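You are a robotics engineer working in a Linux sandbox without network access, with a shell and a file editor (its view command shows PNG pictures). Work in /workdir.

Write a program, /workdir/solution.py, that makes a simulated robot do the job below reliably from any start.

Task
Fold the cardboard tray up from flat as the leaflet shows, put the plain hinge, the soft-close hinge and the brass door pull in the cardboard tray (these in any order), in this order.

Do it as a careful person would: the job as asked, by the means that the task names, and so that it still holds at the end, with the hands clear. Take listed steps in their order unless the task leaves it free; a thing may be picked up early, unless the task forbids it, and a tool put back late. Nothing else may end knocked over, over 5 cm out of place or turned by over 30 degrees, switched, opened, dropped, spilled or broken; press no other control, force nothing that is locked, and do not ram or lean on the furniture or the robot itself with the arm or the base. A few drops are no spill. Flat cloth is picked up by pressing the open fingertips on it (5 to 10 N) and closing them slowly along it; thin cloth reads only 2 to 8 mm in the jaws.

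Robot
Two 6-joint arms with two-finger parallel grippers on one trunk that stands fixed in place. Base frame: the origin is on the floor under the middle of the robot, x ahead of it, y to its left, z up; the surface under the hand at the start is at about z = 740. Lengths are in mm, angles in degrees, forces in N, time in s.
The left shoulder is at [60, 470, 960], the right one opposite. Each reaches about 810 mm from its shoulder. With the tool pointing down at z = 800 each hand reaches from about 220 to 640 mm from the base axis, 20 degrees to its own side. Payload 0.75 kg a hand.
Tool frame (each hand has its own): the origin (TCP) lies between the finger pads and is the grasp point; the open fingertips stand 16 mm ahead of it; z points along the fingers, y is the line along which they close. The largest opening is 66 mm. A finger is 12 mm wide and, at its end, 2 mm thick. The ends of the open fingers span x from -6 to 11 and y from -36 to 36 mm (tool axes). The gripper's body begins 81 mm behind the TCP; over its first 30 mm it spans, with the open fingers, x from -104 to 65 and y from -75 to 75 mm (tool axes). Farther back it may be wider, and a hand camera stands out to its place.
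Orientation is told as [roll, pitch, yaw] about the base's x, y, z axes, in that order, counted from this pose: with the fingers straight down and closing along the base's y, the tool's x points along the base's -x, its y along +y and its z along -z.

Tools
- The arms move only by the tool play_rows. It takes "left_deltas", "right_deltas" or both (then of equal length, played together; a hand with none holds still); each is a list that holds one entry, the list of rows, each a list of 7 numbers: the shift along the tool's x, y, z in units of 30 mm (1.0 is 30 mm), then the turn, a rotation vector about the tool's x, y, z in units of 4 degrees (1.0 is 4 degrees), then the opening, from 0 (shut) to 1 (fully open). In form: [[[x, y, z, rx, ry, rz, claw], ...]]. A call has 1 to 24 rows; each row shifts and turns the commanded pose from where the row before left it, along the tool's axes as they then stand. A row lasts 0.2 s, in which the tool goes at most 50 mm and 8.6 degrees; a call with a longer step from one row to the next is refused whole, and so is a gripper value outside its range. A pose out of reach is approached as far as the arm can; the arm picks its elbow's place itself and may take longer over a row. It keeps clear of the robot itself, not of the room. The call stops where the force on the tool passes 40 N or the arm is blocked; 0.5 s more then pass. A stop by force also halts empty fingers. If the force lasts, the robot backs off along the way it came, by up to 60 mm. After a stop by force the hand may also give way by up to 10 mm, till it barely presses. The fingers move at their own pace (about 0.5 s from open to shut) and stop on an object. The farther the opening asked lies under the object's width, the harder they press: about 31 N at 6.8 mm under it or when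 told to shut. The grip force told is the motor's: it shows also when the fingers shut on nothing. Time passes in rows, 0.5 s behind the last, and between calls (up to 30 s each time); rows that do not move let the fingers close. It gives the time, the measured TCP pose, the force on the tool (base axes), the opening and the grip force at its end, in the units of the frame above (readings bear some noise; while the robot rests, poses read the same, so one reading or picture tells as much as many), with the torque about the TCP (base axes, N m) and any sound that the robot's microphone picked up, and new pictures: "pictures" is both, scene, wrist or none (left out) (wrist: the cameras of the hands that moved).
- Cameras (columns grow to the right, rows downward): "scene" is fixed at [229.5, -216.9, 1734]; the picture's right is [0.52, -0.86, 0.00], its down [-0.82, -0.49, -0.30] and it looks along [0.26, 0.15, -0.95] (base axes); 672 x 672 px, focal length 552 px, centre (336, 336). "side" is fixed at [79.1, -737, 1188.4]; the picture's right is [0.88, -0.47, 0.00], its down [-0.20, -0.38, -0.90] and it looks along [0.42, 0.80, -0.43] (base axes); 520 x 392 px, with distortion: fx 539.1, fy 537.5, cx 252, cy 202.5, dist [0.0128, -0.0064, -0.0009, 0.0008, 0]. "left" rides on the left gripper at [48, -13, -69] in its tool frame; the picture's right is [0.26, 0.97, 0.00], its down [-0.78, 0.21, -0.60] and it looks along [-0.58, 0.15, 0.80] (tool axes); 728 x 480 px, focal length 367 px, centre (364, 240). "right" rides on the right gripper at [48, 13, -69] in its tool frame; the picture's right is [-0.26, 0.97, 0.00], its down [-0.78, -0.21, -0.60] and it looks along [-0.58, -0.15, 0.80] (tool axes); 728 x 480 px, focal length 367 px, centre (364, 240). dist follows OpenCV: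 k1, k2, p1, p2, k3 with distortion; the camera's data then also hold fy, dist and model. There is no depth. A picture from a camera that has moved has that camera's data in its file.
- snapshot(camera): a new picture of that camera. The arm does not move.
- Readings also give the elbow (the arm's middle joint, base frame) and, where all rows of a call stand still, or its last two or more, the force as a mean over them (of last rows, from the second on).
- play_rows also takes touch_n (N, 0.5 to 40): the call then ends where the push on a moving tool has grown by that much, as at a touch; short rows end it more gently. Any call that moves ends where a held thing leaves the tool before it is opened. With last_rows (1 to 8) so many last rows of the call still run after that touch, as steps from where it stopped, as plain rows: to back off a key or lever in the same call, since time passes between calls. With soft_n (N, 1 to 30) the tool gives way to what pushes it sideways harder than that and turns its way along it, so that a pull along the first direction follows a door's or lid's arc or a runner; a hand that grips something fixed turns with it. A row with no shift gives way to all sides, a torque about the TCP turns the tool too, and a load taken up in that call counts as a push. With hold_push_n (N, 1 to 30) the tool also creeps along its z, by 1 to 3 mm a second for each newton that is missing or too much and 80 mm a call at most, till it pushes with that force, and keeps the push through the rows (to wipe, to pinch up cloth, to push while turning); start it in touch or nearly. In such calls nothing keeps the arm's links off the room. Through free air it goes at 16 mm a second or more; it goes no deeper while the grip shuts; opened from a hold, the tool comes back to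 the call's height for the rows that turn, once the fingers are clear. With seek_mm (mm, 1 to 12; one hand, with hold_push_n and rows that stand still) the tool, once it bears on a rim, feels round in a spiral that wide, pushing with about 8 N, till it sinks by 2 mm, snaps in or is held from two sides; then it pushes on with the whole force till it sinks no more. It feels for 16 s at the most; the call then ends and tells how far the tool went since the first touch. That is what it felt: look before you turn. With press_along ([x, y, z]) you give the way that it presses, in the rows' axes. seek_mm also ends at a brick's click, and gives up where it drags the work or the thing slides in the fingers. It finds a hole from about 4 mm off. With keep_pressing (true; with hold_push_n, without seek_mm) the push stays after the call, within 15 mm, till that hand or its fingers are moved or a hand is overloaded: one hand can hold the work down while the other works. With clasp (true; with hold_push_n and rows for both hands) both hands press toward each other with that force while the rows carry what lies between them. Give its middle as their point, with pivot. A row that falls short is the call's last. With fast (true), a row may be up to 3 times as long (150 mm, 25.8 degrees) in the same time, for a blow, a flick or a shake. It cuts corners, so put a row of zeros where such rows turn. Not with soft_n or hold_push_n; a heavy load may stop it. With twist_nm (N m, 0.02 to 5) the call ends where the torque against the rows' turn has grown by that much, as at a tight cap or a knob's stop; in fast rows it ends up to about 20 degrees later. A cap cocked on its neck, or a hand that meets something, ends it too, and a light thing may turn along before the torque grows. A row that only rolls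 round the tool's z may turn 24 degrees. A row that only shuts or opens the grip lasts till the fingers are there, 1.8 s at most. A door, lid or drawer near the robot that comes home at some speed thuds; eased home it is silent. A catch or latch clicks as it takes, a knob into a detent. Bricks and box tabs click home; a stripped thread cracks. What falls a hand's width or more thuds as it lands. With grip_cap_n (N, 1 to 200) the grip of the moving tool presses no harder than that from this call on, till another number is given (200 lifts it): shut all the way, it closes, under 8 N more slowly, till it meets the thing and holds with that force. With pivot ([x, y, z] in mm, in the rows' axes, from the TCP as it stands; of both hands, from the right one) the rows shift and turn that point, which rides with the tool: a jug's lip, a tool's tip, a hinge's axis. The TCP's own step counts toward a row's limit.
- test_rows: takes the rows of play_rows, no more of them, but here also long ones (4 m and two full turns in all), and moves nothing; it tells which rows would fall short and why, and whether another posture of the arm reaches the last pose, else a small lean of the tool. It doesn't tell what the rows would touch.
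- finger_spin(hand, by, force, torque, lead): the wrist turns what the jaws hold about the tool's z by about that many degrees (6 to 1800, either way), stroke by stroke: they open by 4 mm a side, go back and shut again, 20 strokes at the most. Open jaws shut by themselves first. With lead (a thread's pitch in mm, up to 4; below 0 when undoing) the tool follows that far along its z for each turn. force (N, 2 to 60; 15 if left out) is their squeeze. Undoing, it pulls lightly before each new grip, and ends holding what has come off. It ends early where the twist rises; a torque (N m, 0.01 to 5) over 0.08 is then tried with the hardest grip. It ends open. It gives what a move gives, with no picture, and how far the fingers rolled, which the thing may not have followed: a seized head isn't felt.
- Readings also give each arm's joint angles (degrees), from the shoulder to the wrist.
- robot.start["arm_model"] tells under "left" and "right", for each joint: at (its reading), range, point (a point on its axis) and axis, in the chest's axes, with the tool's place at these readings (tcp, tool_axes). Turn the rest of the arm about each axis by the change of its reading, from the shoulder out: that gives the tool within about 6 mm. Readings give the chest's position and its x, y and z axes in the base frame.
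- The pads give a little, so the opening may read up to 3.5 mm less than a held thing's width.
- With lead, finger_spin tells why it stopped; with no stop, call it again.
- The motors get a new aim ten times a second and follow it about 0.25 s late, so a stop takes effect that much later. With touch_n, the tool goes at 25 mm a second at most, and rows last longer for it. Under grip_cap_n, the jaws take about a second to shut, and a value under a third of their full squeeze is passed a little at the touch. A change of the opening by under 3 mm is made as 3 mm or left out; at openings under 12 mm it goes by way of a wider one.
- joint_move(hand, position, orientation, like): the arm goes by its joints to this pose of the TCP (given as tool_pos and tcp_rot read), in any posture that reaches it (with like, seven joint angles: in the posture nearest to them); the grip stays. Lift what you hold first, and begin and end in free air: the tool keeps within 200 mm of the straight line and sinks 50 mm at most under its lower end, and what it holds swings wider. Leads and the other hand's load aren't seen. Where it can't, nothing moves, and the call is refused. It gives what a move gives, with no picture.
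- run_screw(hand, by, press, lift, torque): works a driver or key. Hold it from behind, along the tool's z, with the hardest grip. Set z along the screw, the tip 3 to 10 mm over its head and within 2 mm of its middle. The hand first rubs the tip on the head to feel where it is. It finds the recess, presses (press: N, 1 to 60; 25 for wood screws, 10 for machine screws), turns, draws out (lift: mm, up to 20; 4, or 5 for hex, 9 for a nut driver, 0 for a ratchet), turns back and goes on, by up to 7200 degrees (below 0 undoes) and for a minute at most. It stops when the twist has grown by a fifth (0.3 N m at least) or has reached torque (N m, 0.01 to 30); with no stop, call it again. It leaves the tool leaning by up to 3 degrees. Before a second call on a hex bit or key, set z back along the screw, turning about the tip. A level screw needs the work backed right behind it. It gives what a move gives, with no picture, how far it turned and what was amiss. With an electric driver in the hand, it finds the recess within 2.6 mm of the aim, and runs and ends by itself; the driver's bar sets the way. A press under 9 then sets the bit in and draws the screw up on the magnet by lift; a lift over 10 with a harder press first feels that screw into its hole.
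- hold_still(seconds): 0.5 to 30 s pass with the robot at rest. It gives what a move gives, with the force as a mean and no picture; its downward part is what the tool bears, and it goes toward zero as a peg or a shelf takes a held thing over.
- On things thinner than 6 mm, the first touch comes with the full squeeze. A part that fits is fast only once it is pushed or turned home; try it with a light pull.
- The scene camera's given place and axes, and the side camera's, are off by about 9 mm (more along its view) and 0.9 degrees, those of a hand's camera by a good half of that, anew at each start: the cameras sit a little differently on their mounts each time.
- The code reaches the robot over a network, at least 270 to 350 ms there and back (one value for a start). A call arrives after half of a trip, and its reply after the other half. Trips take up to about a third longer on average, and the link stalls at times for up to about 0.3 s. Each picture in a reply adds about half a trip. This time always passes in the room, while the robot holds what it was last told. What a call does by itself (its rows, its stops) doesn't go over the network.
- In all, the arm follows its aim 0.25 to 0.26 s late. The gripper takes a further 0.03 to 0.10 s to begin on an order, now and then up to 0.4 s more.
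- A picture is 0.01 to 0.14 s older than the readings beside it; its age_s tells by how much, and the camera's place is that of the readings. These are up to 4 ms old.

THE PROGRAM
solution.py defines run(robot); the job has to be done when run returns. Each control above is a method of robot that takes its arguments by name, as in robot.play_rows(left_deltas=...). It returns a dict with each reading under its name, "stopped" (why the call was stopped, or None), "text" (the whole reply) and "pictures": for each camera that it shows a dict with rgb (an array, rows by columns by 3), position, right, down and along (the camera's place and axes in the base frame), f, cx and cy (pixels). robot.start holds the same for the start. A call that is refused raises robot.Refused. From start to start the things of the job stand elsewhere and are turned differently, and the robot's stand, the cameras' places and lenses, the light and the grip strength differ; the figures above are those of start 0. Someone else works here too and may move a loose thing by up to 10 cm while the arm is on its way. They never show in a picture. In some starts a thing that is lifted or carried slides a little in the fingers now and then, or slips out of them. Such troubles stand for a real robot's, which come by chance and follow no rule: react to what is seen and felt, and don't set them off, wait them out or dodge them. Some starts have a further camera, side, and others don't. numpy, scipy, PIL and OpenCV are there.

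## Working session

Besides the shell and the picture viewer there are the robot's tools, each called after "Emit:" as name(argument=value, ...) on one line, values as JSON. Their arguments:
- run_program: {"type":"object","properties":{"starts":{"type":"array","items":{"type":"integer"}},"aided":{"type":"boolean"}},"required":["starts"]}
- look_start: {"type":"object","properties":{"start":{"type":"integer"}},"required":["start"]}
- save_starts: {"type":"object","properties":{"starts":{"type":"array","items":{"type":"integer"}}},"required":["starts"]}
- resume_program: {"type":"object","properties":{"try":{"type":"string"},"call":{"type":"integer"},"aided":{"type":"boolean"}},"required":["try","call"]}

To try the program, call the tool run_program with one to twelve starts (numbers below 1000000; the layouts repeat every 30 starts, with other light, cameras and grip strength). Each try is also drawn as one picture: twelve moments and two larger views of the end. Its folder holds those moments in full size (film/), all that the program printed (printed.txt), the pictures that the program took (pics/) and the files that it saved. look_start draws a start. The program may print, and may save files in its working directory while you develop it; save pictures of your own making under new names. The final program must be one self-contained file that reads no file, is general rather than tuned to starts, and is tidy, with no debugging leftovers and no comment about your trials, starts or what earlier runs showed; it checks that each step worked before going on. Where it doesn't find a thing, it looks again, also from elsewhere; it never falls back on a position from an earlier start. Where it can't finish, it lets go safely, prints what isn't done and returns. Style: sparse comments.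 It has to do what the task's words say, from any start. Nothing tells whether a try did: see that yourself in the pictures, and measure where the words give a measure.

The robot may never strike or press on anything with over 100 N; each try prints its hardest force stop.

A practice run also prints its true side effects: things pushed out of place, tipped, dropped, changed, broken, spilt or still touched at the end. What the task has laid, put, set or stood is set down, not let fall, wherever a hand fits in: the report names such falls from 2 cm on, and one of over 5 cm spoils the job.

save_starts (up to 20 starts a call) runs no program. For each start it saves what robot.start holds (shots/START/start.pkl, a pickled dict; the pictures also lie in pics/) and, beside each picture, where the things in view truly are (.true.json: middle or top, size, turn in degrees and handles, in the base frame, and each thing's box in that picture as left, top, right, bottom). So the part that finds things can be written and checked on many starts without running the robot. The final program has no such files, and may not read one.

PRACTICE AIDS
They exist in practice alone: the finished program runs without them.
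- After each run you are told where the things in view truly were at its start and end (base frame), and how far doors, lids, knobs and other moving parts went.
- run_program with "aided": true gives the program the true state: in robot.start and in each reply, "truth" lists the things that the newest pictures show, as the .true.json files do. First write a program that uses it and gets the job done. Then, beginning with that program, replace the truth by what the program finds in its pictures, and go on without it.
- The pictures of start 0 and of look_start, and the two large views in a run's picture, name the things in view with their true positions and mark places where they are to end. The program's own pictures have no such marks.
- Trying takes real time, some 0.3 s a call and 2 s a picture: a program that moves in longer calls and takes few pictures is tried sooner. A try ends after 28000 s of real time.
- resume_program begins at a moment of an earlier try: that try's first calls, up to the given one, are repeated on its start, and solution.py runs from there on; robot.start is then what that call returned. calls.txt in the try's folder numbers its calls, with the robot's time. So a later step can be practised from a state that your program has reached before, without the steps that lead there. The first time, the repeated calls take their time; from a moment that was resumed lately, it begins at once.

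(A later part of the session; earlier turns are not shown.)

```bash
cd /workdir; cat src/a_base.py
```

```text
"""Folds the cardboard tray, then puts the two hinges and the door pull in it.

Units are mm, degrees and N. The tray's frame has x across it and y along it. A `side` is -1 for
the long wall nearer the robot and 1 for the other; an `end` is 1 on the left and -1 on the right.
"""
import collections
import contextlib
import itertools
import re

import cv2
import numpy as np
from scipy.optimize import least_squares
from scipy.spatial.transform import Rotation

TABLE = 740.0
AHEAD, LEFT, UP = np.eye(3)
ZERO = np.zeros(3)


class Setback(Exception):
    """A step did not go as planned and has to be taken up afresh."""


class GiveUp(Exception):
    """The job cannot be finished."""


def sin(a):
    return np.sin(np.radians(a))


def cos(a):
    return np.cos(np.radians(a))


def tan(a):
    return np.tan(np.radians(a))


def heading(v):
    return np.degrees(np.arctan2(v[1], v[0]))


def wrap(a, period=360):
    return (a + period / 2) % period - period / 2


def norm(v):
    return np.linalg.norm(v, axis=-1)


def unit(v):
    return np.asarray(v) / np.maximum(norm(v), 1e-9)[..., None]


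def turn(rotvec):
    return cv2.Rodrigues(np.radians(np.array(rotvec, float)))[0]


def turn_of(matrix):
    return Rotation.from_matrix(matrix).as_rotvec(degrees=True)


def on_table(p, height=0.0):
    return np.array([p[0], p[1], TABLE + height])


# ---------------------------------------------------------------- arms

JOINT_LOW = np.array([-175, -104, 2, -175, -105, -175.0])
JOINT_HIGH = np.array([175, 70, 178, 175, 126, 175.0])
STIFFNESS = np.array([43, 265, 227, 12, 60, 10.4])  # N m / rad
FRICTION_LAG = np.array([0.13, 0.66, 0.45, 0.17, 0.24, 0.2])
OPEN = 66


def tool_axes(pointing, closing, camera_side):
    z = unit(pointing)
    y = unit(closing - z * (z @ closing))
    if np.cross(y, z) @ camera_side < 0:
        y = -y
    return np.column_stack([np.cross(y, z), y, z])


def fingertip(finger=0, gap=OPEN):
    """The tip of finger -1 or 1 in the tool frame; 0 is the point between them."""
    return np.array([3.8, finger * gap / 2, 16.4])


TIP = fingertip()


def joint_margin(q):
    return -np.inf if q is None else min((q - JOINT_LOW).min(), (JOINT_HIGH - q).min())


class Arm:
    """Plans a hand's way in joint space, allowing for the joints' offsets, friction and give."""

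    def __init__(self, end, reply):
        self.end = end
        self.name = "left" if end > 0 else "right"
        self.shoulder = np.array([60.0, 470.0 * end, 960.0])
        self.offsets = np.zeros(6)
        self.mount, self.neutral = np.zeros(6), 0.0
        self.bias = np.array([0, -0.2, 0, 0, 0, 0.0])
        self.update(reply)
        self.gap = min(self.width, OPEN)
        self.forget_plan()

    def update(self, reply):
        rpy = Rotation.from_euler("xyz", reply[self.name + "_tcp_rot"], degrees=True)
        self.reading = np.array(reply[self.name + "_tool_pos"], float), rpy.as_matrix() * [-1, 1, -1]
        self.q = self.ik(*self.reading, np.delete(reply[self.name + "_joint angles"], 2))
        self.width = reply[self.name + "_finger_gap"]
        self.grip = reply[self.name + "_finger_force"]

    def forget_plan(self):
        self.command, self.goal, self.way = self.reading, self.q.copy(), []
        self.sense, self.force = np.zeros(6), ZERO

    def chain(self, q):
        """The tool's pose, and each joint's axis with a point on it."""
        p, frame, joints = self.shoulder, np.eye(3), []
        roll = -self.end * UP
        links = ZERO, (60, 0, 300), (0, 0, 300), ZERO, ZERO, (0, 0, 200)
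        for angle, axis, link in zip(q, (roll, LEFT, LEFT, roll, LEFT, roll), links):
            joints.append((p, frame @ axis))
            frame = frame @ turn(axis * angle)
            p = p + frame @ link
        return p, frame, joints

    def fk(self, q):
        return self.chain(q)[:2]

    def ik(self, p, axes, near=None):
        wrist = p - 200 * axes[:, 2] - self.shoulder
        upper, crank, radius = np.hypot(60, 300), heading((300, 60)), norm(wrist[:2])
        c = (wrist @ wrist - upper ** 2 - 300 ** 2) / (600 * upper)
        if abs(c) > 1:
            return None
        bend = np.degrees(np.arccos(c))
        pitch = heading((wrist[2], radius)) - heading((upper + 300 * c, 300 * sin(bend)))
        m = (turn(UP * heading(wrist)) @ turn(LEFT * (pitch + bend))).T @ axes
        q = np.array([-self.end * heading(wrist), pitch - crank, bend + crank, -self.end * heading(m[:, 2]),
                      heading((m[2, 2], norm(m[:2, 2]))), -self.end * heading((-m[2, 0], m[2, 1]))])
        if near is None:
            return q
        postures = [near + wrap(p - near) for p in (q, q + [0, 0, 0, 180, -2 * q[4], 180])]
        return min(postures, key=lambda p: np.abs(p - near).sum())

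    def point(self, at=TIP):
        p, axes = self.fk(self.q + self.offsets)
        return p + axes @ at

    def planned(self, at=TIP):
        p, axes = self.fk(self.goal + self.offsets)
        return p + axes @ at, axes

    def reaches(self, p, axes, at=TIP, margin=4):
        return joint_margin(self.ik(p - axes @ at, axes)) > margin

    def solve(self, p, axes, at, near=None):
        q = self.ik(p - axes @ at, axes, None if near is None else near + self.offsets)
        if joint_margin(q) < -1:
            raise Setback(f"the {self.name} hand cannot reach {p.round()}")
        return q - self.offsets

    def add(self, q, gap=None, force=ZERO, at=TIP, resting=False):
        """Appends a waypoint at which `at` pushes with `force`."""
        p, axes, joints = self.chain(q)
        torque = np.array([np.cross(axis, p + axes @ at - origin) @ force for origin, axis in joints]) / 1000
        self.sense = np.zeros(6) if resting else np.clip(self.sense + (q - self.goal) / 0.15, -1, 1)
        self.goal, self.force = q, force
        self.gap = self.gap if gap is None else gap
        aim = q + FRICTION_LAG * self.sense + self.bias + np.degrees(torque / STIFFNESS)
        self.way.append((*self.fk(np.clip(aim, JOINT_LOW + 0.2, JOINT_HIGH - 0.2)), self.gap / OPEN))

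    def to(self, p, axes=None, at=TIP, gap=None, force=ZERO, step=30, rows=1, resting=False):
        """Takes `at` along a straight line to p."""
        p0, axes0 = self.planned(at)
        w = ZERO if axes is None else turn_of(axes0.T @ axes)
        force0 = self.force
        n = np.ceil(max(rows, norm(p - p0) / step, norm(w) / 6, norm(force - force0) / 3))
        for k in np.arange(1, n + 1) / n:
            q = self.solve(p0 + (p - p0) * k, axes0 @ turn(w * k), at, self.goal)
            self.add(q, gap, force0 + (force - force0) * k, at, resting)

    def by(self, shift, **options):
        self.to(self.planned()[0] + shift, **options)

    def swing(self, p, axes, at=TIP, gap=None):
        """Takes `at` to p by turning all joints evenly."""
        q0, q1 = self.goal, self.solve(p, axes, at)
        n = int(max(np.abs(q1 - q0) / [3, 3, 3, 5, 5, 7])) + 1
        for k in range(1, n + 1):
            self.add(q0 + (q1 - q0) * k / n, gap)

    def rows(self, waypoints):
        rows = []
        for p, axes, claw in waypoints:
            p0, axes0 = self.command
            shift, w = axes0.T @ (p - p0), turn_of(axes0.T @ axes)
            n = int(max(norm(shift) / 48, norm(w) / 8.3)) + 1
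            for k in range(n):
                rows.append(np.r_[turn(w * k / n).T @ shift / n / 30, w / n / 4, claw].tolist())
            self.command = p, axes
        return rows


class Rig:
    """Plays the arms' plans on the robot."""

    def __init__(self, robot):
        self.robot = robot
        self.arms = {end: Arm(end, robot.start) for end in (1, -1)}
        self.clicks = 0

    def note(self, reply):
        for arm in self.arms.values():
            arm.update(reply)
        self.clicks += sum(line.count("click") for line in reply["text"].split("\n") if "heard" in line)

    def play(self, waypoints, options):
        rows = {arm.name + "_deltas": arm.rows(way) for arm, way in waypoints.items()}
        count = max(map(len, rows.values()))
        for r in rows.values():
            r += [[0, 0, 0, 0, 0, 0, r[-1][6]]] * (count - len(r))
        for i in range(0, count, 24):
            reply = self.robot.play_rows(**{k: [r[i:i + 24]] for k, r in rows.items()}, **options)
            self.note(reply)
            if reply["stopped"]:
                return reply["stopped"]
        return None

    def move(self, learn=True, carrying=False, **options):
        """Plays what is planned. Card that springs out of the fingers is no reason to stop."""
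        todo = {arm: arm.way for arm in self.arms.values() if arm.way}
        moved = list(todo)
        while todo:
            stopped = self.play({arm: way[:24] for arm, way in todo.items()}, options)
            done = 24
            if stopped and (carrying or "left the tool" not in stopped):
                for arm in self.arms.values():
                    arm.forget_plan()
                raise Setback(stopped.split(";")[0])
            if stopped:
                row = re.search(r"row (\d+)", stopped)
                done = int(row[1]) - 1 if row else 0
                for arm in self.arms.values():
                    way = todo.get(arm, [(*arm.command, arm.gap / OPEN)])
                    todo[arm] = way + way[-1:] * (done + 1 - len(way))
                    arm.command = arm.reading
            todo = {arm: way[done:] for arm, way in todo.items() if way[done:]}
        for arm in moved:
            arm.way = []
            if learn and not arm.force.any():
                arm.bias += 0.7 * np.clip(arm.goal - arm.q, -1, 1) * np.abs(arm.sense)

    def wait(self, seconds):
        self.note(self.robot.hold_still(seconds=seconds))

    def picture(self, camera):
        return self.robot.snapshot(camera=camera)["pictures"][camera]
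```

```bash
cd /workdir; cat src/f_pack.py src/g_job.py
```

```text
# ---------------------------------------------------------------- handling the hinges and the pull

WANTED = {"hinge": 2, "pull": 1}
SLOTS = {"hinge": (-50, 50), "pull": (0,)}
GRIP_HEIGHT = {"hinge": 7, "pull": 10}
HAND_BODY = np.vstack([block(-104, -55, 25, -125, -81), block(-60, 40, 75, -111, -81), block(30, 68, 35, -100, -60)])


def clears_trunk(p, axes):
    body = p + (HAND_BODY - TIP) @ axes.T
    return ((body[:, 0] > 205) | (body[:, 2] > 855)).all()


class Packer(Folder):
    """Finds the loose things, keeps them out of the folding's way and lays them in the tray."""

    def __init__(self, robot):
        super().__init__(robot)
        self.things, self.phantoms = [], []
        self.taken = None

    def inside(self, thing):
        within = np.abs(self.tray.local(thing.corners)[:, :2]) < [HALF_X + 5, HALF_Y]
        return within.all() and min(self.tray.angles["wall", side] for side in (-1, 1)) > 70

    def missing(self, things):
        return [kind for kind, count in WANTED.items() for _ in range(count - sum(t.kind == kind for t in things))]

    def add_things(self, view, centre, reach):
        found = [f for kind in WANTED for f in find_things(view, kind, centre, reach, 4 * WANTED[kind])]
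        for score, thing in sorted(found, key=lambda f: -f[0]):
            if score > 0.5 and all(thing.distance(other) > 15 for other in self.things + self.phantoms):
                self.things.append(thing)

    def take_stock(self):
        """Finds the tray and the things; what the scene camera doesn't show, the hands' cameras look for."""
        self.things = []
        self.add_things(self.survey(), np.array([520, 0, TABLE]), (290, 540))
        for x, y in ((380, -60), (340, -360), (340, 360), (520, -320), (520, 320), (380, 60)):
            if self.missing(self.things):
                arm = self.arms[np.sign(y)]
                arm.swing(np.array([x - 60, y, TABLE + 230]), tool_axes(-UP, LEFT, -AHEAD), gap=OPEN)
                self.move()
                self.add_things(self.hand_view(arm), np.array([x + 40, y, TABLE]), (160, 200))
                self.stow(arm)

    def in_the_way(self, thing):
        """Whether it lies where the blank will slide, or where the hands fold it."""
        motion = self.way_home()
        for k in np.linspace(0, 1, 6):
            x, y, _ = self.tray.moved(motion * k, self.tray.origin).local(thing.corners).T
            if ((np.abs(x) < 145) & (np.abs(y) < 235)).any():
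                return True
        lane = -x * np.sign(y)
        return ((np.abs(x) < 175) & (np.abs(y) < 190) | (-50 < lane) & (lane < 200) & (np.abs(y) < 305)).any()

    def parking_place(self, thing):
        side = np.sign(thing.origin[1])
        places = [Thing(thing.kind, np.array([x, side * y, TABLE]), yaw) for x in range(380, 541, 20)
                  for y in range(350, 451, 20) for yaw in (thing.yaw, thing.yaw - wrap(thing.yaw, 180))]
        for place in sorted(places, key=lambda p: norm(p.origin - thing.origin) + abs(p.yaw - thing.yaw) / 2):
            roomy = Thing(place.kind, place.origin - LEFT * side * 15, place.yaw)
            if not self.in_the_way(roomy) and all(place.distance(t) > 75 for t in self.things if t is not thing):
                return place
        raise Setback(f"there is no room for the {thing.kind}")

    def slot(self, kind, others):
        """The tray's y at which a thing has room."""
        def room(y):
            place = Thing(kind, self.tray.at(0, y), self.tray.yaw)
            widths = {"hinge": 28, "pull": 11}
            return min([4] + [place.distance(t) - widths[kind] - widths[t.kind] for t in others])

        return max((*SLOTS[kind], *range(-52, 53, 4)), key=room)

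    def grasp(self, arm, thing):
        """Where and how the fingertips take a thing: as upright as the reach allows."""
        p, away = thing.origin + UP * GRIP_HEIGHT[thing.kind], unit((thing.origin - arm.shoulder) * [1, 1, 0])
        for lean in (0, 5, 10, -10, 16, -18, 22, 28, 34, 40, 46):
            axes = tool_axes(away * tan(lean) - UP, np.cross(UP, thing.axis), -away)
            if clears_trunk(p, axes) and all(arm.reaches(p + UP * h, axes) for h in (0, 70)):
                return p + UP * 8 * abs(axes[2, 1]), axes
        raise Setback(f"the {thing.kind} is out of reach")

    def approach(self, arm, thing):
        """Brings the hand over a thing and finds it in the hand's camera; returns it as seen there."""
        self.lift(arm, 130)
        for attempt in range(3):
            p, axes = self.grasp(arm, thing)
            over = p + UP * 65 + unit((arm.shoulder - p) * [1, 1, 0]) * 10 + axes[:, 0] * 18
            if attempt == 0:
                arm.swing(over + UP * 45, axes, gap=OPEN)
            arm.to(over, axes)
            self.move()
            view = self.hand_view(arm)
            score, seen = refind(view, thing)
            if score < 0.5:
                score, seen = find_things(view, thing.kind, thing.origin, (120, 120), 3)[0]
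            others = [t for t in self.things if t is not thing]
            if score < 0.4 or any(seen.distance(t) < 15 for t in others):
                self.phantoms.append(thing)
                raise Setback(f"there is no {thing.kind} at {thing.origin[:2].round()}")
            self.things, before, thing = others + [seen], thing, seen
            if norm(seen.origin - before.origin) < 15 and abs(wrap(seen.yaw - before.yaw, 180)) < 15:
                return seen
        raise Setback(f"the {thing.kind} does not lie still")

    def carry(self, arm, **options):
        self.move(carrying=True, **options)
        if arm.width < 5:
            raise Setback("the fingers hold nothing")

    def take(self, arm, thing):
        """Grips a thing; returns the tool's axes at which it hangs level."""
        p, axes = self.grasp(arm, thing)
        arm.to(p - axes[:, 2] * 32, axes, gap=46)
        arm.to(p, step=10)
        self.move(learn=False)
        if arm.point()[2] > p[2] + 9:
            raise Setback(f"the fingers came down on the {thing.kind}")
        arm.by(ZERO, gap=0, rows=4)
        self.taken = arm, p, axes
        self.carry(arm)
        across = np.cross(UP, thing.axis)
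        return tool_axes(axes[:, 2] - across * (axes[:, 2] @ across), across, axes[:, 0])

    def bring(self, arm, p, axes):
        """Carries what the hand holds to over p, no higher than the things and the tray's walls require."""
        def height(p):
            x, y, _ = np.abs(self.tray.local(p))
            return np.interp(max(x - HALF_X, y - HALF_Y), [80, 150], [80 if self.tray.angles["wall", 1] else 45, 45])

        start, axes0 = arm.planned()
        for k in np.linspace(0, 1, 7):
            point = start + (p - start) * k
            arm.to(on_table(point, height(point)), axes0 @ turn(turn_of(axes0.T @ axes) * k), step=25 if k else 12)
        self.carry(arm)

    def set_down(self, arm, p, axes):
        arm.to(p + UP * 20, axes, step=15)
        arm.to(p - UP, step=6)
        self.carry(arm, learn=False)
        if arm.point()[2] > p[2] + 18:
            raise Setback("the thing in the hand does not come down")
        self.taken = None
        arm.by(ZERO, gap=arm.width + 13, rows=4)
        arm.to(p - axes[:, 2] * 30, step=10)
        self.lift(arm, 100)
        self.move()

    def leant_to_reach(self, arm, p, axes):
        sideways = np.cross(unit((p - arm.shoulder) * [1, 1, 0]), UP)
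        for lean in range(0, 21, 2):
            if all(arm.reaches(p + UP * h, turn(sideways * lean) @ axes) for h in (0, 80)):
                return turn(sideways * lean) @ axes
        raise Setback(f"the {arm.name} hand cannot reach {p.round()}")

    def park(self, arm, thing):
        place = self.parking_place(thing)
        p = place.origin + UP * GRIP_HEIGHT[thing.kind]
        axes = self.leant_to_reach(arm, p, turn(UP * (place.yaw - thing.yaw)) @ self.take(arm, thing))
        self.bring(arm, p, axes)
        self.set_down(arm, p, axes)

    def lay_in(self, arm, thing):
        y = self.slot(thing.kind, [t for t in self.things if t is not thing and self.inside(t)])
        level = self.take(arm, thing)

        def pose(y):
            p = self.tray.at(0, y, CARD + GRIP_HEIGHT[thing.kind])
            return p, self.leant_to_reach(arm, p, turn(UP * (self.tray.yaw + 180 - heading(level[:, 0]))) @ level)

        self.bring(arm, *pose(arm.end * 270))
        view = self.scene_view()
        view.hide_hand(*arm.fk(arm.q + arm.offsets), arm.width, slack=10)
        self.locate(view)
        self.bring(arm, *pose(y))
        self.set_down(arm, *pose(y))

    def hand_for(self, thing):
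        return self.arms[1 if thing.origin[1] > 0 else -1]

    def make_room(self):
        """Moves things aside and slides the tray to its working place."""
        for _ in range(12):
            self.take_stock()
            hindrances = [t for t in self.things if self.in_the_way(t) and not self.inside(t)]
            if hindrances:
                arm = self.hand_for(hindrances[0])
                self.park(arm, self.approach(arm, hindrances[0]))
            elif norm(self.way_home()[:2]) > 10 or abs(self.way_home()[5]) > 3:
                self.drag()
            else:
                return
        raise Setback("the tray does not slide into place")

    def lacking(self):
        return self.missing([t for t in self.things if self.inside(t)])

    def pack(self, kind):
        """Lays one thing in the tray; a far one is first brought nearer."""
        loose = [t for t in self.things if t.kind == kind and not self.inside(t)]
        if not loose:
            self.phantoms = []
            raise Setback(f"no camera shows the {kind}")
        arm = self.hand_for(loose[0])
        thing = self.approach(arm, loose[0])
        upright = self.grasp(arm, thing)[1][2, 2] < -cos(12)
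        (self.lay_in if upright else self.park)(arm, thing)
        self.take_stock()


# ---------------------------------------------------------------- the job

class Job(Packer):
    def __init__(self, robot):
        super().__init__(robot)
        self.tries = collections.Counter()

    def let_go(self):
        """Puts back what a hand holds, frees both hands and raises them."""
        for arm in self.arms.values():
            arm.forget_plan()
        if self.taken and self.taken[0].width > 5:
            arm, p, axes = self.taken
            self.bring(arm, p, axes)
            self.set_down(arm, p, axes)
        self.taken = None
        for arm in self.arms.values():
            gap = 24 if arm.width < 3 else OPEN if self.open_ends() else arm.width + 13
            arm.by(ZERO, gap=min(gap, OPEN), rows=4, resting=True)
            if arm.point()[2] < TABLE + 100:
                arm.by(-arm.planned()[1][:, 2] * 40, step=10)
                self.lift(arm, 130)
        self.move(learn=False, grip_cap_n=200)

    def attempt(self, step, *arguments):
        """Does a step; after a setback, frees the hands and tells that it failed."""
        key = step.__name__, *arguments
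        self.retries = self.tries[key]
        self.tries[key] += 1
        if self.retries >= 12:
            raise GiveUp(f"{step.__name__} does not succeed")
        try:
            step(*arguments)
            return True
        except Setback as setback:
            print(f"{step.__name__}: {setback}")
        self.persist(self.let_go)
        return False

    def persist(self, step):
        while not self.attempt(step):
            pass
        del self.tries[step.__name__,]

    def regain(self):
        """Finds out how everything stands now, and prepares for what is next."""
        self.survey()
        self.review()
        if self.open_ends():
            self.make_room()
        else:
            self.take_stock()

    def work(self):
        self.persist(self.calibrate)
        self.persist(self.make_room)
        while self.open_ends() or self.lacking():
            while self.open_ends():
                if not self.attempt(*self.next_fold()):
                    self.persist(self.regain)
            self.persist(self.take_stock)
            while self.lacking():
                if not self.attempt(self.pack, self.lacking()[0]):
                    self.persist(self.take_stock)
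            self.persist(self.regain)


def run(robot):
    job = Job(robot)
    try:
        job.work()
        print("The tray is folded and holds both hinges and the pull.")
    except (GiveUp, robot.Refused) as reason:
        with contextlib.suppress(GiveUp, robot.Refused):
            job.persist(job.let_go)
        undone = ["fold the tray"] * bool(job.open_ends()) + [f"put a {kind} in it" for kind in job.lacking()]
        print(f"Stopped, as {reason}. Not done: {', '.join(undone) or 'the last check'}.")
```

```bash
cd /workdir; cat src/b_vision.py src/bb_things.py
```

```text
# ---------------------------------------------------------------- the tray's shape

CARD = 1.7
HALF_X, HALF_Y, WALL = 70.9, 105.8, 52.6
EAR_ROOT, EAR_END = 103.4, 170.3
TOP_ROOT, INNER_ROOT, FLAP_END = 157.8, 162.6, 213.6


def blank_panels():
    """Each panel by name: its parent, its crease (outward direction and distance) and its outline."""
    def mirrored(*half):
        return np.array([*half, *[(-x, y) for x, y in half[::-1]]])

    panels = {"floor": (None, None, None, mirrored((HALF_X, -HALF_Y), (HALF_X, HALF_Y)))}
    for side in (-1, 1):
        wall = np.array([(HALF_X, -EAR_ROOT), (123.5, -EAR_ROOT), (123.5, EAR_ROOT), (HALF_X, EAR_ROOT)])
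        panels["wall", side] = "floor", side * AHEAD, HALF_X, wall * [side, 1]
    for end in (-1, 1):
        ear = np.array([(73, EAR_ROOT), (121.5, EAR_ROOT), (119, 147.5), (106, EAR_END), (77.5, EAR_END), (73, 166.5)])
        for side in (-1, 1):
            panels["ear", side, end] = ("wall", side), end * LEFT, EAR_ROOT, ear * [side, end]
        inner = mirrored((69.5, INNER_ROOT), (66.5, FLAP_END), (53, FLAP_END), (51, 215.3), (24, 215.3), (22, FLAP_END))
        panels["outer", end] = "floor", end * LEFT, HALF_Y, mirrored((72, HALF_Y), (72, TOP_ROOT)) * [1, end]
        panels["top", end] = ("outer", end), end * LEFT, TOP_ROOT, mirrored((70, TOP_ROOT), (70, INNER_ROOT)) * [1, end]
        panels["inner", end] = ("top", end), end * LEFT, INNER_ROOT, inner * [1, end]
    return panels


def rim_samples(outline):
    """Points along an outline, each followed by a point ahead of it and one outside of it."""
    inside_left = np.sign(cv2.contourArea(outline.astype("f4"), oriented=True))
    samples = []
    for a, b in zip(outline, np.roll(outline, -1, 0)):
        length, d = norm(b - a), unit(b - a)
        if length > 9:
            for t in np.linspace(2, length - 2, int(length / 4)):
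                samples += [a + d * t, a + d * (t + 0.5), a + d * t + 0.5 * inside_left * d[::-1] * [1, -1]]
    return np.array(samples)


PANELS = blank_panels()
OUTLINES = {name: panel[3] for name, panel in PANELS.items()}
RIMS = {name: rim_samples(outline) for name, outline in OUTLINES.items()}


class Tray:
    """The tray's pose and the angles of its creases."""

    def __init__(self, origin, axes, angles=None):
        self.origin, self.axes = origin, axes
        self.x, self.y = axes[:, 0], axes[:, 1]
        self.yaw = heading(self.x)
        self.angles = dict(angles or dict.fromkeys(list(PANELS)[1:], 0.0))

    def at(self, x, y, z=0.0):
        return self.origin + self.axes @ [x, y, z]

    def local(self, p):
        return (p - self.origin) @ self.axes

    def moved(self, motion, pivot):
        r = turn(motion[3:6])
        return Tray(pivot + r @ (self.origin - pivot) + motion[:3], r @ self.axes, self.angles)

    def bent(self, angles):
        return Tray(self.origin, self.axes, {**self.angles, **angles})

    def place(self, shapes, eye):
        """Puts points given on the flat blank on the faces that are turned to the eye."""
        frames, placed = {"floor": (self.at(0, 0, CARD / 2), self.axes)}, []
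        for name, (parent, outward, distance, _) in PANELS.items():
            if parent:
                origin, axes = frames[parent]
                bent = axes @ turn(np.cross(outward, UP) * self.angles[name])
                frames[name] = origin + (axes - bent) @ outward * distance, bent
            origin, axes = frames[name]
            face = axes[:, 2] * np.sign((eye - origin) @ axes[:, 2]) * CARD / 2
            placed.append(origin + face + shapes[name] @ axes[:, :2].T)
        return placed


# ---------------------------------------------------------------- pictures

def hand_camera(arm, mount):
    """The hand camera's place and axes in the tool frame."""
    axes = np.array([[0.2559 * arm.end, 0.9667, 0], [-0.7756, 0.2053 * arm.end, -0.5968],
                     [-0.577, 0.1527 * arm.end, 0.8023]]).T
    return np.array([47.8, -12.7 * arm.end, -69.8]) + mount[:3], turn(mount[3:]) @ axes


def ramp(image, low, high):
    return np.clip((image - low) / (high - low), 0, 1).astype("f4")


def sample(image, points, outside=0):
    points = points.astype("f4")
    return cv2.remap(image, points[..., 0], points[..., 1], cv2.INTER_LINEAR, borderValue=outside)


def neutral_warmth(picture):
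    """The log of red over blue on the grey table."""
    rgb = cv2.GaussianBlur(picture["rgb"].astype("f4"), (0, 0), 1.2)
    warmth, light = np.log((rgb[..., 0] + 12) / (rgb[..., 2] + 12)), rgb.mean(2)
    counts, bins = np.histogram(warmth[(light > 50) & (light < 150)], 30, (-0.3, 0.2))
    return bins[np.convolve(counts, [1, 2, 3, 2, 1], "same").argmax()] + 0.01


class View:
    """A picture with the camera's pose, and how much each pixel looks like card."""

    def __init__(self, picture, neutral, eye=ZERO, axes=np.eye(3)):
        self.eye, self.axes, self.neutral = eye, axes, neutral
        self.focal = np.array([picture["f"], picture.get("fy", picture["f"])])
        self.centre = np.array([picture["cx"], picture["cy"]])
        self.rgb = cv2.GaussianBlur(picture["rgb"].astype("f4"), (0, 0), 0.7)
        red, blue = self.rgb[..., 0] + 12, (self.rgb[..., 2] + 12) * np.exp(neutral)
        self.tint = (red - blue).astype("f4")
        glare = ramp(red / np.percentile(red, 99.9), 0.85, 0.95)
        warmth = (np.log(red / blue) + glare * min(neutral, 0)) * (1 + 0.65 * glare)
        self.card = cv2.GaussianBlur(ramp(warmth, 0.14, 0.26) * ramp(self.tint, 10, 20), (0, 0), 0.6)
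        self.hidden = np.zeros_like(self.tint)

    def pixels(self, camera_points):
        return self.centre + self.focal * camera_points[..., :2] / np.maximum(camera_points[..., 2:], 1)

    def project(self, points):
        return self.pixels((points - self.eye) @ self.axes)

    def ground(self, pixels, height=0.0):
        rays = np.concatenate([(pixels - self.centre) / self.focal, np.ones_like(pixels[..., :1])], -1) @ self.axes.T
        return self.eye + rays * (TABLE + height - self.eye[2]) / np.minimum(rays[..., 2:], -1e-3)

    def draw(self, polygons):
        mask = np.zeros(self.card.shape, "u1")
        for polygon in polygons:
            points, kept = (polygon - self.eye) @ self.axes, []
            for a, b in zip(points, np.roll(points, -1, 0)):
                if a[2] > 20:
                    kept.append(a)
                if (a[2] > 20) != (b[2] > 20):
                    kept.append(a + (b - a) * (20 - a[2]) / (b[2] - a[2]))
            if kept:
                cv2.fillPoly(mask, [np.round(self.pixels(np.array(kept)) * 8).astype("i4")], 1, shift=3)
        return mask.astype("f4")

    def silhouette(self, tray):
        return self.draw(tray.place(OUTLINES, self.eye))

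    def hide(self, corners):
        ahead = corners[(corners - self.eye) @ self.axes[:, 2] > 20]
        if len(ahead) > 2:
            cv2.fillConvexPoly(self.hidden, cv2.convexHull(self.project(ahead).astype("i4")), 1)

    def hide_hand(self, p, axes, gap=OPEN, slack=0.0):
        """Masks a hand's fingers and, given some slack, the rest of it."""
        def taper(*sections):
            return np.array([(x, y, z) for z, xs, ys in sections
                             for x in np.add(xs, [-slack, slack]) for y in np.add(ys, [-slack, slack])])

        inner = gap / 2 - 1.5
        finger = taper((18 + slack, (-3, 11), (inner, inner + 5.5)), (-30, (-22, 22), (inner, inner + 28.5)))
        parts = [finger, finger * [1, -1, 1]]
        if slack:
            parts += [taper((-30, (-22, 22), (-inner - 28, inner + 28)), (-81, (-104, 68), (-75, 75))),
                      taper((-81, (-104, 68), (-75, 75)), (-230, (-60, 60), (-60, 60)))]
        for part in parts:
            self.hide(p + part @ axes.T)

    def find_edges(self, points, normals, reach):
        """How far along each normal the card ends, and whether it does so clearly."""
        steps = np.arange(-reach - 3, reach + 3.01, 0.5)
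        line = points[:, None] + normals[:, None] * steps[:, None]
        tint, card, hidden = sample(self.tint, line), sample(self.card, line), sample(self.hidden, line, 1)
        drop = (tint[:, 4:-8] - tint[:, 8:-4]) / (np.abs(tint[:, :-12]) + 15)
        score = drop * card[:, :-12] * (1 - card[:, 12:]) * (hidden[:, :-12] + hidden[:, 12:] == 0)
        best = np.clip(score.argmax(1), 1, score.shape[1] - 2)
        before, peak, after = (score[np.arange(len(best)), best + k] for k in (-1, 0, 1))
        fraction = np.clip(0.5 * (before - after) / np.minimum(before - 2 * peak + after, -1e-6), -1, 1)
        return steps[best + 6] + 0.5 * fraction, (peak > 0.12) & (peak >= np.maximum(before, after))


def rim_normals(pixels):
    points, ahead, outside = pixels[0::3], pixels[1::3], pixels[2::3]
    normals = unit(ahead - points)[:, ::-1] * [1, -1]
    return points, normals * np.sign(((outside - points) * normals).sum(1))[:, None]


def fit_tray(view, tray, pivot, spread, creases=(), reaches=(20, 12, 8, 5, 3, 3)):
    """Fits the tray's outline to the card's edges, by a motion about the pivot and some creases.

    Returns the tray, the share of its visible outline that was found, and the motion's covariance.
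    """
    def varied(x):
        return tray.moved(x, pivot).bent({c: tray.angles[c] + d for c, d in zip(creases, x[6:])})

    def rim(x):
        return np.vstack(varied(x).place(RIMS, view.eye))

    prior = np.diag(np.r_[spread, [6.0] * len(creases)] ** -2.0)
    x, information, share = np.zeros(len(prior)), prior, 0.0
    for reach in reaches:
        placed = rim(x)
        points, normals = rim_normals(view.project(placed))
        covered = np.maximum(view.silhouette(varied(x)), view.hidden)
        probes = points[:, None] + normals[:, None] * np.array([2.0, 5.0])[:, None]
        visible = (sample(covered, probes, 1).max(1) < 0.3) & ((placed[::3] - view.eye) @ view.axes[:, 2] > 30)
        shifts, clear = view.find_edges(points, normals, reach)
        used = visible & clear
        if used.sum() < 25:
            return tray, 0.0, np.linalg.inv(prior)[:6, :6]
        targets = (points + normals * shifts[:, None])[used]

        def misses(x):
            return ((view.project(rim(x)[::3][used]) - targets) * normals[used]).sum(1)

        miss = misses(x)
        slope = np.column_stack([(misses(x + d) - miss) / 0.01 for d in 0.01 * np.eye(len(x))])
        for _ in range(4):
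            weights = 1 / (1 + (miss / (reach / 4)) ** 2) / max(reach / 3, 1.5) ** 2
            information = slope.T @ (slope * weights[:, None]) + prior
            change = -np.linalg.solve(information, slope.T @ (weights * miss) + prior @ x)
            x, miss = x + change, miss + slope @ change
        share = (np.abs(miss) < 1.5).sum() / visible.sum()
    return varied(x), share, np.linalg.inv(information)[:6, :6]


def flap_angles(end, outer, bend):
    top = np.clip(0.73 * (bend - 60), 0, 90)
    return {("outer", end): outer, ("top", end): top, ("inner", end): bend - top}


def scan_crease(view, tray, crease):
    """Tries a crease, or a whole end flap, at all angles; keeps it as it is unless another suits clearly better."""
    def score(tray):
        return float((votes * view.silhouette(tray)).sum())

    votes = (2 * view.card - 1) * (1 - view.hidden)
    if crease[0] == "outer":
        options = [flap_angles(crease[1], outer, bend) for outer in range(0, 91, 6)
                   for bend in range(0, 181, 10) if bend > 0.8 * outer - 10]
    else:
        options = [{crease: angle} for angle in range(0, 100, 4)]
    best = max(map(tray.bent, options), key=score)
    return best if score(best) > score(tray) + 150 else tray


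def search_tray(view, tray, yaws, reach):
    """Slides the tray's silhouette over a plan of the table; returns the best place and its score."""
    def plan(image, half, outside):
        xs = np.arange(-half, half + 1, 3.0)
        grid = on_table(tray.origin) + xs[:, None, None] * AHEAD + xs[None, :, None] * LEFT
        seen = (grid - view.eye) @ view.axes[:, 2] > 30
        return np.where(seen, sample(image, view.project(grid), outside), outside).astype("f4")

    votes, found = plan((2 * view.card - 1) * (1 - view.hidden), 252 + reach // 3 * 3, 0), []
    for yaw in yaws:
        turned = tray.moved(np.array([0, 0, 0, 0, 0, yaw]), tray.origin)
        shape = np.zeros((169, 169), "u1")
        for polygon in turned.place(OUTLINES, view.eye):
            shadow = view.eye + (polygon - view.eye) * (TABLE - view.eye[2]) / (polygon[:, 2:] - view.eye[2])
            cv2.fillPoly(shape, [np.round(((shadow - tray.origin)[:, 1::-1] / 3 + 84) * 8).astype("i4")], 1, shift=3)
        template = 2.0 * shape - cv2.dilate(shape, np.ones((9, 9), "u1"))
        scores = cv2.matchTemplate(votes, template.astype("f4"), cv2.TM_CCORR) / np.abs(template).sum()
        cell = np.array(np.unravel_index(scores.argmax(), scores.shape)) - reach // 3
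        found.append((scores.max(), turned.moved(np.r_[3.0 * cell, 0, 0, 0, 0], ZERO)))
    return max(found, key=lambda f: f[0])[::-1]


# ---------------------------------------------------------------- the hinges and the pull

def block(x0, x1, half_width, z0, z1):
    return np.array(list(itertools.product((x0, x1), (-half_width, half_width), (z0, z1))), float)


CUP = np.array([(-33 + 17.5 * cos(a), 17.5 * sin(a), z) for a in range(0, 360, 30) for z in (0, 11.5)])
SHAPES = {"hinge": [CUP, block(-46, -27, 28, 10, 11.5), block(-33, -11, 6, 6, 17), block(-11, 50, 8, 4, 19),
                    block(8, 28, 22, 0, 4)],
          "pull": [block(-60, 60, 11, 0, 2.5), block(-55, 55, 5.5, 19, 28)]}
CELL, PLAN_HEIGHT, MARGIN = 2, 11, 42


class Thing:
    """A hinge or the pull, lying level."""

    def __init__(self, kind, origin, yaw):
        self.kind, self.origin, self.yaw = kind, origin, yaw
        self.axis = turn(UP * yaw)[:, 0]
        self.parts = [origin + part @ turn(UP * yaw).T for part in SHAPES[kind]]
        self.corners = np.vstack(self.parts)

    def distance(self, other):
        def spine(thing):
            return thing.origin[:2] + np.outer(np.linspace(-50, 50, 11), thing.axis[:2])

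        return norm(spine(self)[:, None] - spine(other)).min()


def thing_plans(view, kind, centre, reach):
    """Plans of the table round the centre: what looks like that kind of thing, and what is neither table nor card."""
    xs, ys = (CELL * np.arange(-(r // CELL) - MARGIN, r // CELL + MARGIN + 1) for r in reach)
    grid = centre + UP * PLAN_HEIGHT + xs[:, None, None] * AHEAD + ys[None, :, None] * LEFT
    pixels = view.project(grid)
    seen = ((grid - view.eye) @ view.axes[:, 2] > 30) & (sample(view.hidden, pixels, 1) == 0)
    red, green, blue = np.log(view.rgb + 12).transpose(2, 0, 1)
    warmth, yellow, light = (red - blue - view.neutral).astype("f4"), 2 * green - red - blue, view.rgb.mean(2)
    grey = np.abs(warmth) < 0.07
    level, yellow = np.median(light[grey]), sample(yellow - np.median(yellow[grey]), pixels)
    warmth, light = sample(warmth, pixels), sample(light, pixels)
    ground = cv2.medianBlur(np.where(seen, np.where(warmth > 0.25, level * 0.6, light), level).astype("u1"), 55)
    cool = ramp(warmth, 0.3, 0.2)
    metal = np.maximum(ramp((light + 5) / (ground + 5.0), 1.15, 1.55) * cool, ramp(warmth, -0.2, -0.4))
    brass = ramp(yellow, 0.14, 0.26) * ramp(warmth, 0.1, 0.25)
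    if kind == "pull":
        return [np.maximum(brass, 0.65 * metal) * seen] * 2
    paper = ramp(light, 165, 195) * ramp(light / level, 1.7, 2.2) * cool
    return metal * seen, np.maximum(metal, paper) * seen


def match_thing(view, guess, reach, turns, count=1):
    """Slides a thing's silhouette over the plans; returns the best places as (score, thing), scores up to 1."""
    plans, scores = thing_plans(view, guess.kind, guess.origin, reach), []
    for yaw in guess.yaw + np.array(turns):
        shape = np.zeros((2 * MARGIN + 1,) * 2, "u1")
        for part in Thing(guess.kind, guess.origin, yaw).parts:
            depth = guess.origin[2] + PLAN_HEIGHT - view.eye[2]
            shadow = view.eye + (part - view.eye) * depth / (part[:, 2:] - view.eye[2])
            cells = np.round(((shadow - guess.origin)[:, 1::-1] / CELL + MARGIN) * 8).astype("i4")
            cv2.fillConvexPoly(shape, cv2.convexHull(cells), 1, shift=3)
        masks = shape + cv2.erode(shape, None), cv2.dilate(shape, None, iterations=5) - shape
        inside, around = (cv2.matchTemplate(plan, (mask / mask.sum()).astype("f4"), cv2.TM_CCORR)
                          for plan, mask in zip(plans, masks))
        scores.append(inside - 2 * around)
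    best, found = np.max(scores, 0), []
    for _ in range(count):
        i, j = np.unravel_index(best.argmax(), best.shape)
        shift = CELL * np.array([i - best.shape[0] // 2, j - best.shape[1] // 2, 0])
        yaw = guess.yaw + turns[np.argmax([s[i, j] for s in scores])]
        found.append((best[i, j], Thing(guess.kind, guess.origin + shift, wrap(yaw))))
        cv2.circle(best, (int(j), int(i)), 20, -9, -1)
    return found


def refind(view, thing, reach=16):
    turns = [flip + d for flip in (0, 180) for d in range(-12, 13, 2)]
    return match_thing(view, thing, (reach, reach), turns)[0]


def find_things(view, kind, centre, reach, count):
    """The likeliest things of that kind within reach of the centre, as (score, thing), the best first."""
    rough = match_thing(view, Thing(kind, centre, 0), reach, range(0, 360, 8), count)
    found = []
    for score, thing in sorted((refind(view, thing) for _, thing in rough), key=lambda f: -f[0]):
        if all(thing.distance(other) > 20 for _, other in found):
            found.append((score, thing))
    return found
```

```bash
cd /workdir; cat src/c_calib.py src/d_station.py
```

```text
# ---------------------------------------------------------------- calibration

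def hand_view(arm, picture, q, gap=OPEN):
    p, axes = arm.fk(q + arm.offsets)
    eye, camera = hand_camera(arm, arm.mount)
    view = View(picture, arm.neutral, p + axes @ eye, axes @ camera)
    view.hide_hand(p, axes, gap)
    view.pivot = p + axes @ TIP
    return view


def finger_rim():
    """Like rim_samples, for the open fingers' ends in the tool frame; the third point lies inside."""
    samples = []
    for finger in (-1, 1):
        edges = [((8.77, 34.95, 16.36), (0.2, 0.42, -1), range(2, 32, 2), (-1, -1, 0)),
                 ((8.77, 33, 16.36), (-1, 0, 0), range(2, 9), (0, 0, -1)),
                 ((-1.17, 33, 16.36), (-0.35, 0.09, -1), range(2, 32, 2), (1, 0, 0))]
        for start, along, steps, inward in edges:
            for k in steps:
                p = np.array(start) + k * np.array(along)
                samples += [v * [1, finger, 1] for v in (p, p + 0.1 * np.array(along), p + 0.3 * np.array(inward))]
    return np.array(samples)


FINGER_RIM = finger_rim()


def finger_pixels(view, arm, mount):
    eye, axes = hand_camera(arm, mount)
    return view.pixels((FINGER_RIM - eye) @ axes)


def find_fingers(arm, pictures):
    """Finds the fingers' ends against the card; returns the misses of a camera mount, in pixels."""
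    views = [View(picture, arm.neutral) for picture in pictures]
    view = views[0]
    view.tint = np.max([v.tint for v in views], 0)
    view.card = ramp(view.tint, 20, 40)
    points, normals = rim_normals(finger_pixels(view, arm, np.zeros(6)))
    eye, axes = hand_camera(arm, np.zeros(6))
    shifts = np.array(list(itertools.product(np.arange(-18, 18.1, 1.25), repeat=3)))
    pixels = view.pixels((FINGER_RIM[::3] - eye - shifts[:, None]) @ axes)
    contrast = sum(sample(view.card, pixels - k * normals) - sample(view.card, pixels + k * normals) for k in (3, 7))
    arm.mount = np.r_[shifts[contrast.sum(1).argmax()], ZERO]
    points, normals = rim_normals(finger_pixels(view, arm, arm.mount))
    offsets, clear = view.find_edges(points, normals, 6)
    if clear.mean() < 0.5:
        raise Setback(f"the {arm.name} fingers do not show against the card")
    targets = points + normals * offsets[:, None]
    return lambda mount: ((finger_pixels(view, arm, mount)[::3] - targets) * normals).sum(1)[clear]


class Calibration:
    """Solves for the joints' offsets, the cameras' mounts and the blank's pose from pictures of the blank."""

    def __init__(self, arms, tray):
        self.arms, self.guess, self.tray = list(arms), tray, tray
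        self.x = np.zeros(27)
        self.fingers, self.sightings = {}, []

    def unpack(self, x):
        tray = self.guess.moved(np.array([x[24], x[25], 0, 0, 0, x[26]]), self.guess.origin)
        return tray, {arm: x[12 * i:12 * i + 12].reshape(2, 6) for i, arm in enumerate(self.arms)}

    def misses(self, x):
        tray, hands = self.unpack(x)
        misses = [x / (2 * ([1.2, 0.6, 0.6, 2.5, 2, 2] + [5] * 3 + [0.6] * 3) + [25, 25, 2])]
        misses += [fingers(hands[arm][1]) for arm, fingers in self.fingers.items()]
        for arm, q, view, seen, whiten in self.sightings:
            p, axes = arm.fk(q + hands[arm][0])
            eye, camera = hand_camera(arm, hands[arm][1])
            to_view = view.axes @ (axes @ camera).T
            expected = Tray(view.eye + to_view @ (tray.origin - p - axes @ eye), to_view @ tray.axes, tray.angles)
            shift = seen.at(*expected.local(view.pivot)) - view.pivot
            misses.append(whiten @ np.r_[shift, turn_of(seen.axes @ expected.axes.T)])
        return np.concatenate(misses)

    def add_hand(self, arm, shots):
        """Takes in one hand's (picture, joint readings); returns how many of them showed the blank."""
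        arm.neutral = np.median([neutral_warmth(picture) for picture, _ in shots])
        self.fingers[arm] = find_fingers(arm, [picture for picture, _ in shots])
        first = 12 * self.arms.index(arm)
        self.x[first + 6:first + 12] = arm.mount
        count = 0
        for picture, q in shots:
            view, start = hand_view(arm, picture, q), self.tray
            if count < 2:
                start = search_tray(view, start, range(-12, 13, 2), 120)[0]
            seen, share, covariance = fit_tray(view, start, view.pivot, [15, 15, 15, 3, 3, 3],
                                               reaches=(30, 20, 12, 8, 5, 3, 3))
            if share > 0.55:
                covariance += np.diag([0.7] * 3 + [0.2] * 3) ** 2
                self.sightings.append((arm, q, view, seen, np.linalg.inv(np.linalg.cholesky(covariance))))
                self.x = least_squares(self.misses, self.x, loss="soft_l1", f_scale=2, max_nfev=8).x
                self.tray, hands = self.unpack(self.x)
                for hand, (offsets, mount) in hands.items():
                    hand.offsets, hand.mount = offsets, mount
                count += 1
        return count


# ---------------------------------------------------------------- the work station

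SPREAD = [5, 5, 1.2, 0.25, 0.25, 2]

# Fingertip's x, y and height from the middle of the blank's end; lean across and inward; spin.
CALIBRATION_POSES = [(0, 60, 230, 0, 10, 0), (0, 0, 75, 0, 10, 0), (-50, 20, 130, 10, 0, -45),
                     (-70, 0, 120, 0, 10, -90), (-30, 40, 110, -15, 25, -70), (-70, -40, 130, 25, 20, -90),
                     (30, 30, 130, 20, 5, 25), (10, 70, 120, -15, 25, 10)]


class Station(Rig):
    """Keeps the hands, the cameras and the tray in one frame."""

    def __init__(self, robot):
        super().__init__(robot)
        self.tray = Tray(np.array([440, 0, TABLE]), np.eye(3))
        self.scene_fix = np.zeros(6)

    def lift(self, arm, height):
        p = arm.planned()[0]
        if p[2] < TABLE + height - 1:
            arm.to(on_table(p, height))

    def stow(self, *arms):
        """Takes the hands out of the scene camera's way."""
        for arm in arms or self.arms.values():
            self.lift(arm, 130)
            arm.swing(np.array([220, 520 * arm.end, 950]), tool_axes(-UP, LEFT, -AHEAD), gap=OPEN)
        self.move()

    def scene_view(self):
        picture = self.picture("scene")
        axes = np.column_stack([picture["right"], picture["down"], picture["along"]])
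        return View(picture, neutral_warmth(picture), picture["position"] + self.scene_fix[:3],
                    turn(self.scene_fix[3:]) @ axes)

    def settle(self, tray, pivot):
        """Takes the tray as seen near the pivot, standing level."""
        axes = turn(UP * wrap(tray.yaw, 180))
        self.tray = Tray(pivot - axes @ (tray.local(pivot) * (1 if abs(wrap(tray.yaw)) < 90 else [-1, -1, 1])),
                         axes, tray.angles)

    def locate(self, view):
        """Finds the tray in the scene camera's view, wherever it lies."""
        flat = not any(self.tray.angles.values())
        tray = Tray(np.array([440, 0, TABLE]), np.eye(3) if flat else self.tray.axes, self.tray.angles)
        tray, score = search_tray(view, tray, range(-88, 90, 4) if flat else range(-48, 49, 4), 270)
        tray, share, _ = fit_tray(view, tray, tray.origin, [10, 10, 0.1, 0.01, 0.01, 4], reaches=(6, 4, 3, 3))
        if score < 0.35 or share < 0.4:
            raise Setback("the scene camera does not show the tray")
        self.tray = tray

    def survey(self):
        self.stow()
        view = self.scene_view()
        self.locate(view)
        return view

    def within_reach(self, arm, p, radius):
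        away = (p - arm.shoulder) * [1, 1, 0]
        return p - unit(away) * max(0, norm(away) - radius)

    def calibration_shots(self, arm):
        shots, outward = [], self.tray.y * arm.end
        for x, y, height, across, inward, spin in CALIBRATION_POSES:
            p = self.within_reach(arm, self.tray.at(x, arm.end * (150 + y), height), 540)
            p[0] = np.clip(p[0], 300, 490)
            camera_side = turn(-UP * spin * arm.end) @ outward
            axes = tool_axes(-UP + self.tray.x * tan(across) - outward * tan(inward), np.cross(camera_side, UP),
                             camera_side)
            if arm.reaches(p, axes):
                arm.swing(p, axes, gap=OPEN)
                self.move()
                shots.append((self.picture(arm.name), arm.q))
        self.stow(arm)
        return shots

    def calibrate(self):
        """Works out from pictures of the flat blank where the fingertips and the cameras truly are."""
        self.survey()
        before = self.tray
        shots = {arm: self.calibration_shots(arm) for arm in self.arms.values()}
        view = self.survey()
        if norm(self.tray.origin - before.origin) > 3 or abs(self.tray.yaw - before.yaw) > 1:
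            raise Setback("the blank was moved")
        seen, calibration = self.tray, Calibration(shots, self.tray)
        for arm in shots:
            if calibration.add_hand(arm, shots[arm]) < 4:
                raise Setback(f"the {arm.name} camera shows too little of the blank")
        self.tray = calibration.tray
        seen = fit_tray(view, seen, seen.origin, [10, 10, 12, 0.6, 0.6, 2], reaches=(4, 3, 3))[0]
        correction = self.tray.axes @ seen.axes.T
        self.scene_fix = np.r_[self.tray.origin + correction @ (view.eye - seen.origin) - view.eye,
                               turn_of(correction)]

    def ready(self, arm):
        """Plans the way to where the hand's camera shows its end of the tray."""
        outward = self.tray.y * arm.end
        p = self.within_reach(arm, self.tray.at(0, arm.end * 200, 115), 560)
        if norm(arm.planned()[0] - p) > 10 or arm.gap < OPEN:
            self.lift(arm, 85)
            arm.swing(p, tool_axes(-UP - outward * tan(5), self.tray.x, outward), gap=OPEN)

    def hand_view(self, arm):
        view, other = hand_view(arm, self.picture(arm.name), arm.q, arm.width), self.arms[-arm.end]
        view.hide_hand(*other.fk(other.q + other.offsets), other.width, slack=5)
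        return view

    def inspect(self, end, *unsure):
        """Looks at one end of the tray and brings its pose and its creases up to date."""
        self.ready(self.arms[end])
        self.move()
        view, pivot, angles = self.hand_view(self.arms[end]), self.tray.at(0, end * 150), self.tray.angles
        creases = [c for c in angles if (c[0] == "wall" or c[-1] == end) and (angles[c] or c in unsure)]
        for search in (False, True):
            tray = search_tray(view, self.tray, range(-12, 13, 2), 45)[0] if search else self.tray
            for _ in range(2):
                tray = Tray(on_table(tray.origin), turn(UP * tray.yaw), angles)
                for crease in unsure:
                    tray = scan_crease(view, tray, crease) if crease[0] in ("wall", "ear", "outer") else tray
                tray, share, _ = fit_tray(view, tray, pivot, SPREAD, creases)
            if share > 0.55:
                return self.settle(tray, pivot)
        raise Setback("the tray is not where it was")
```

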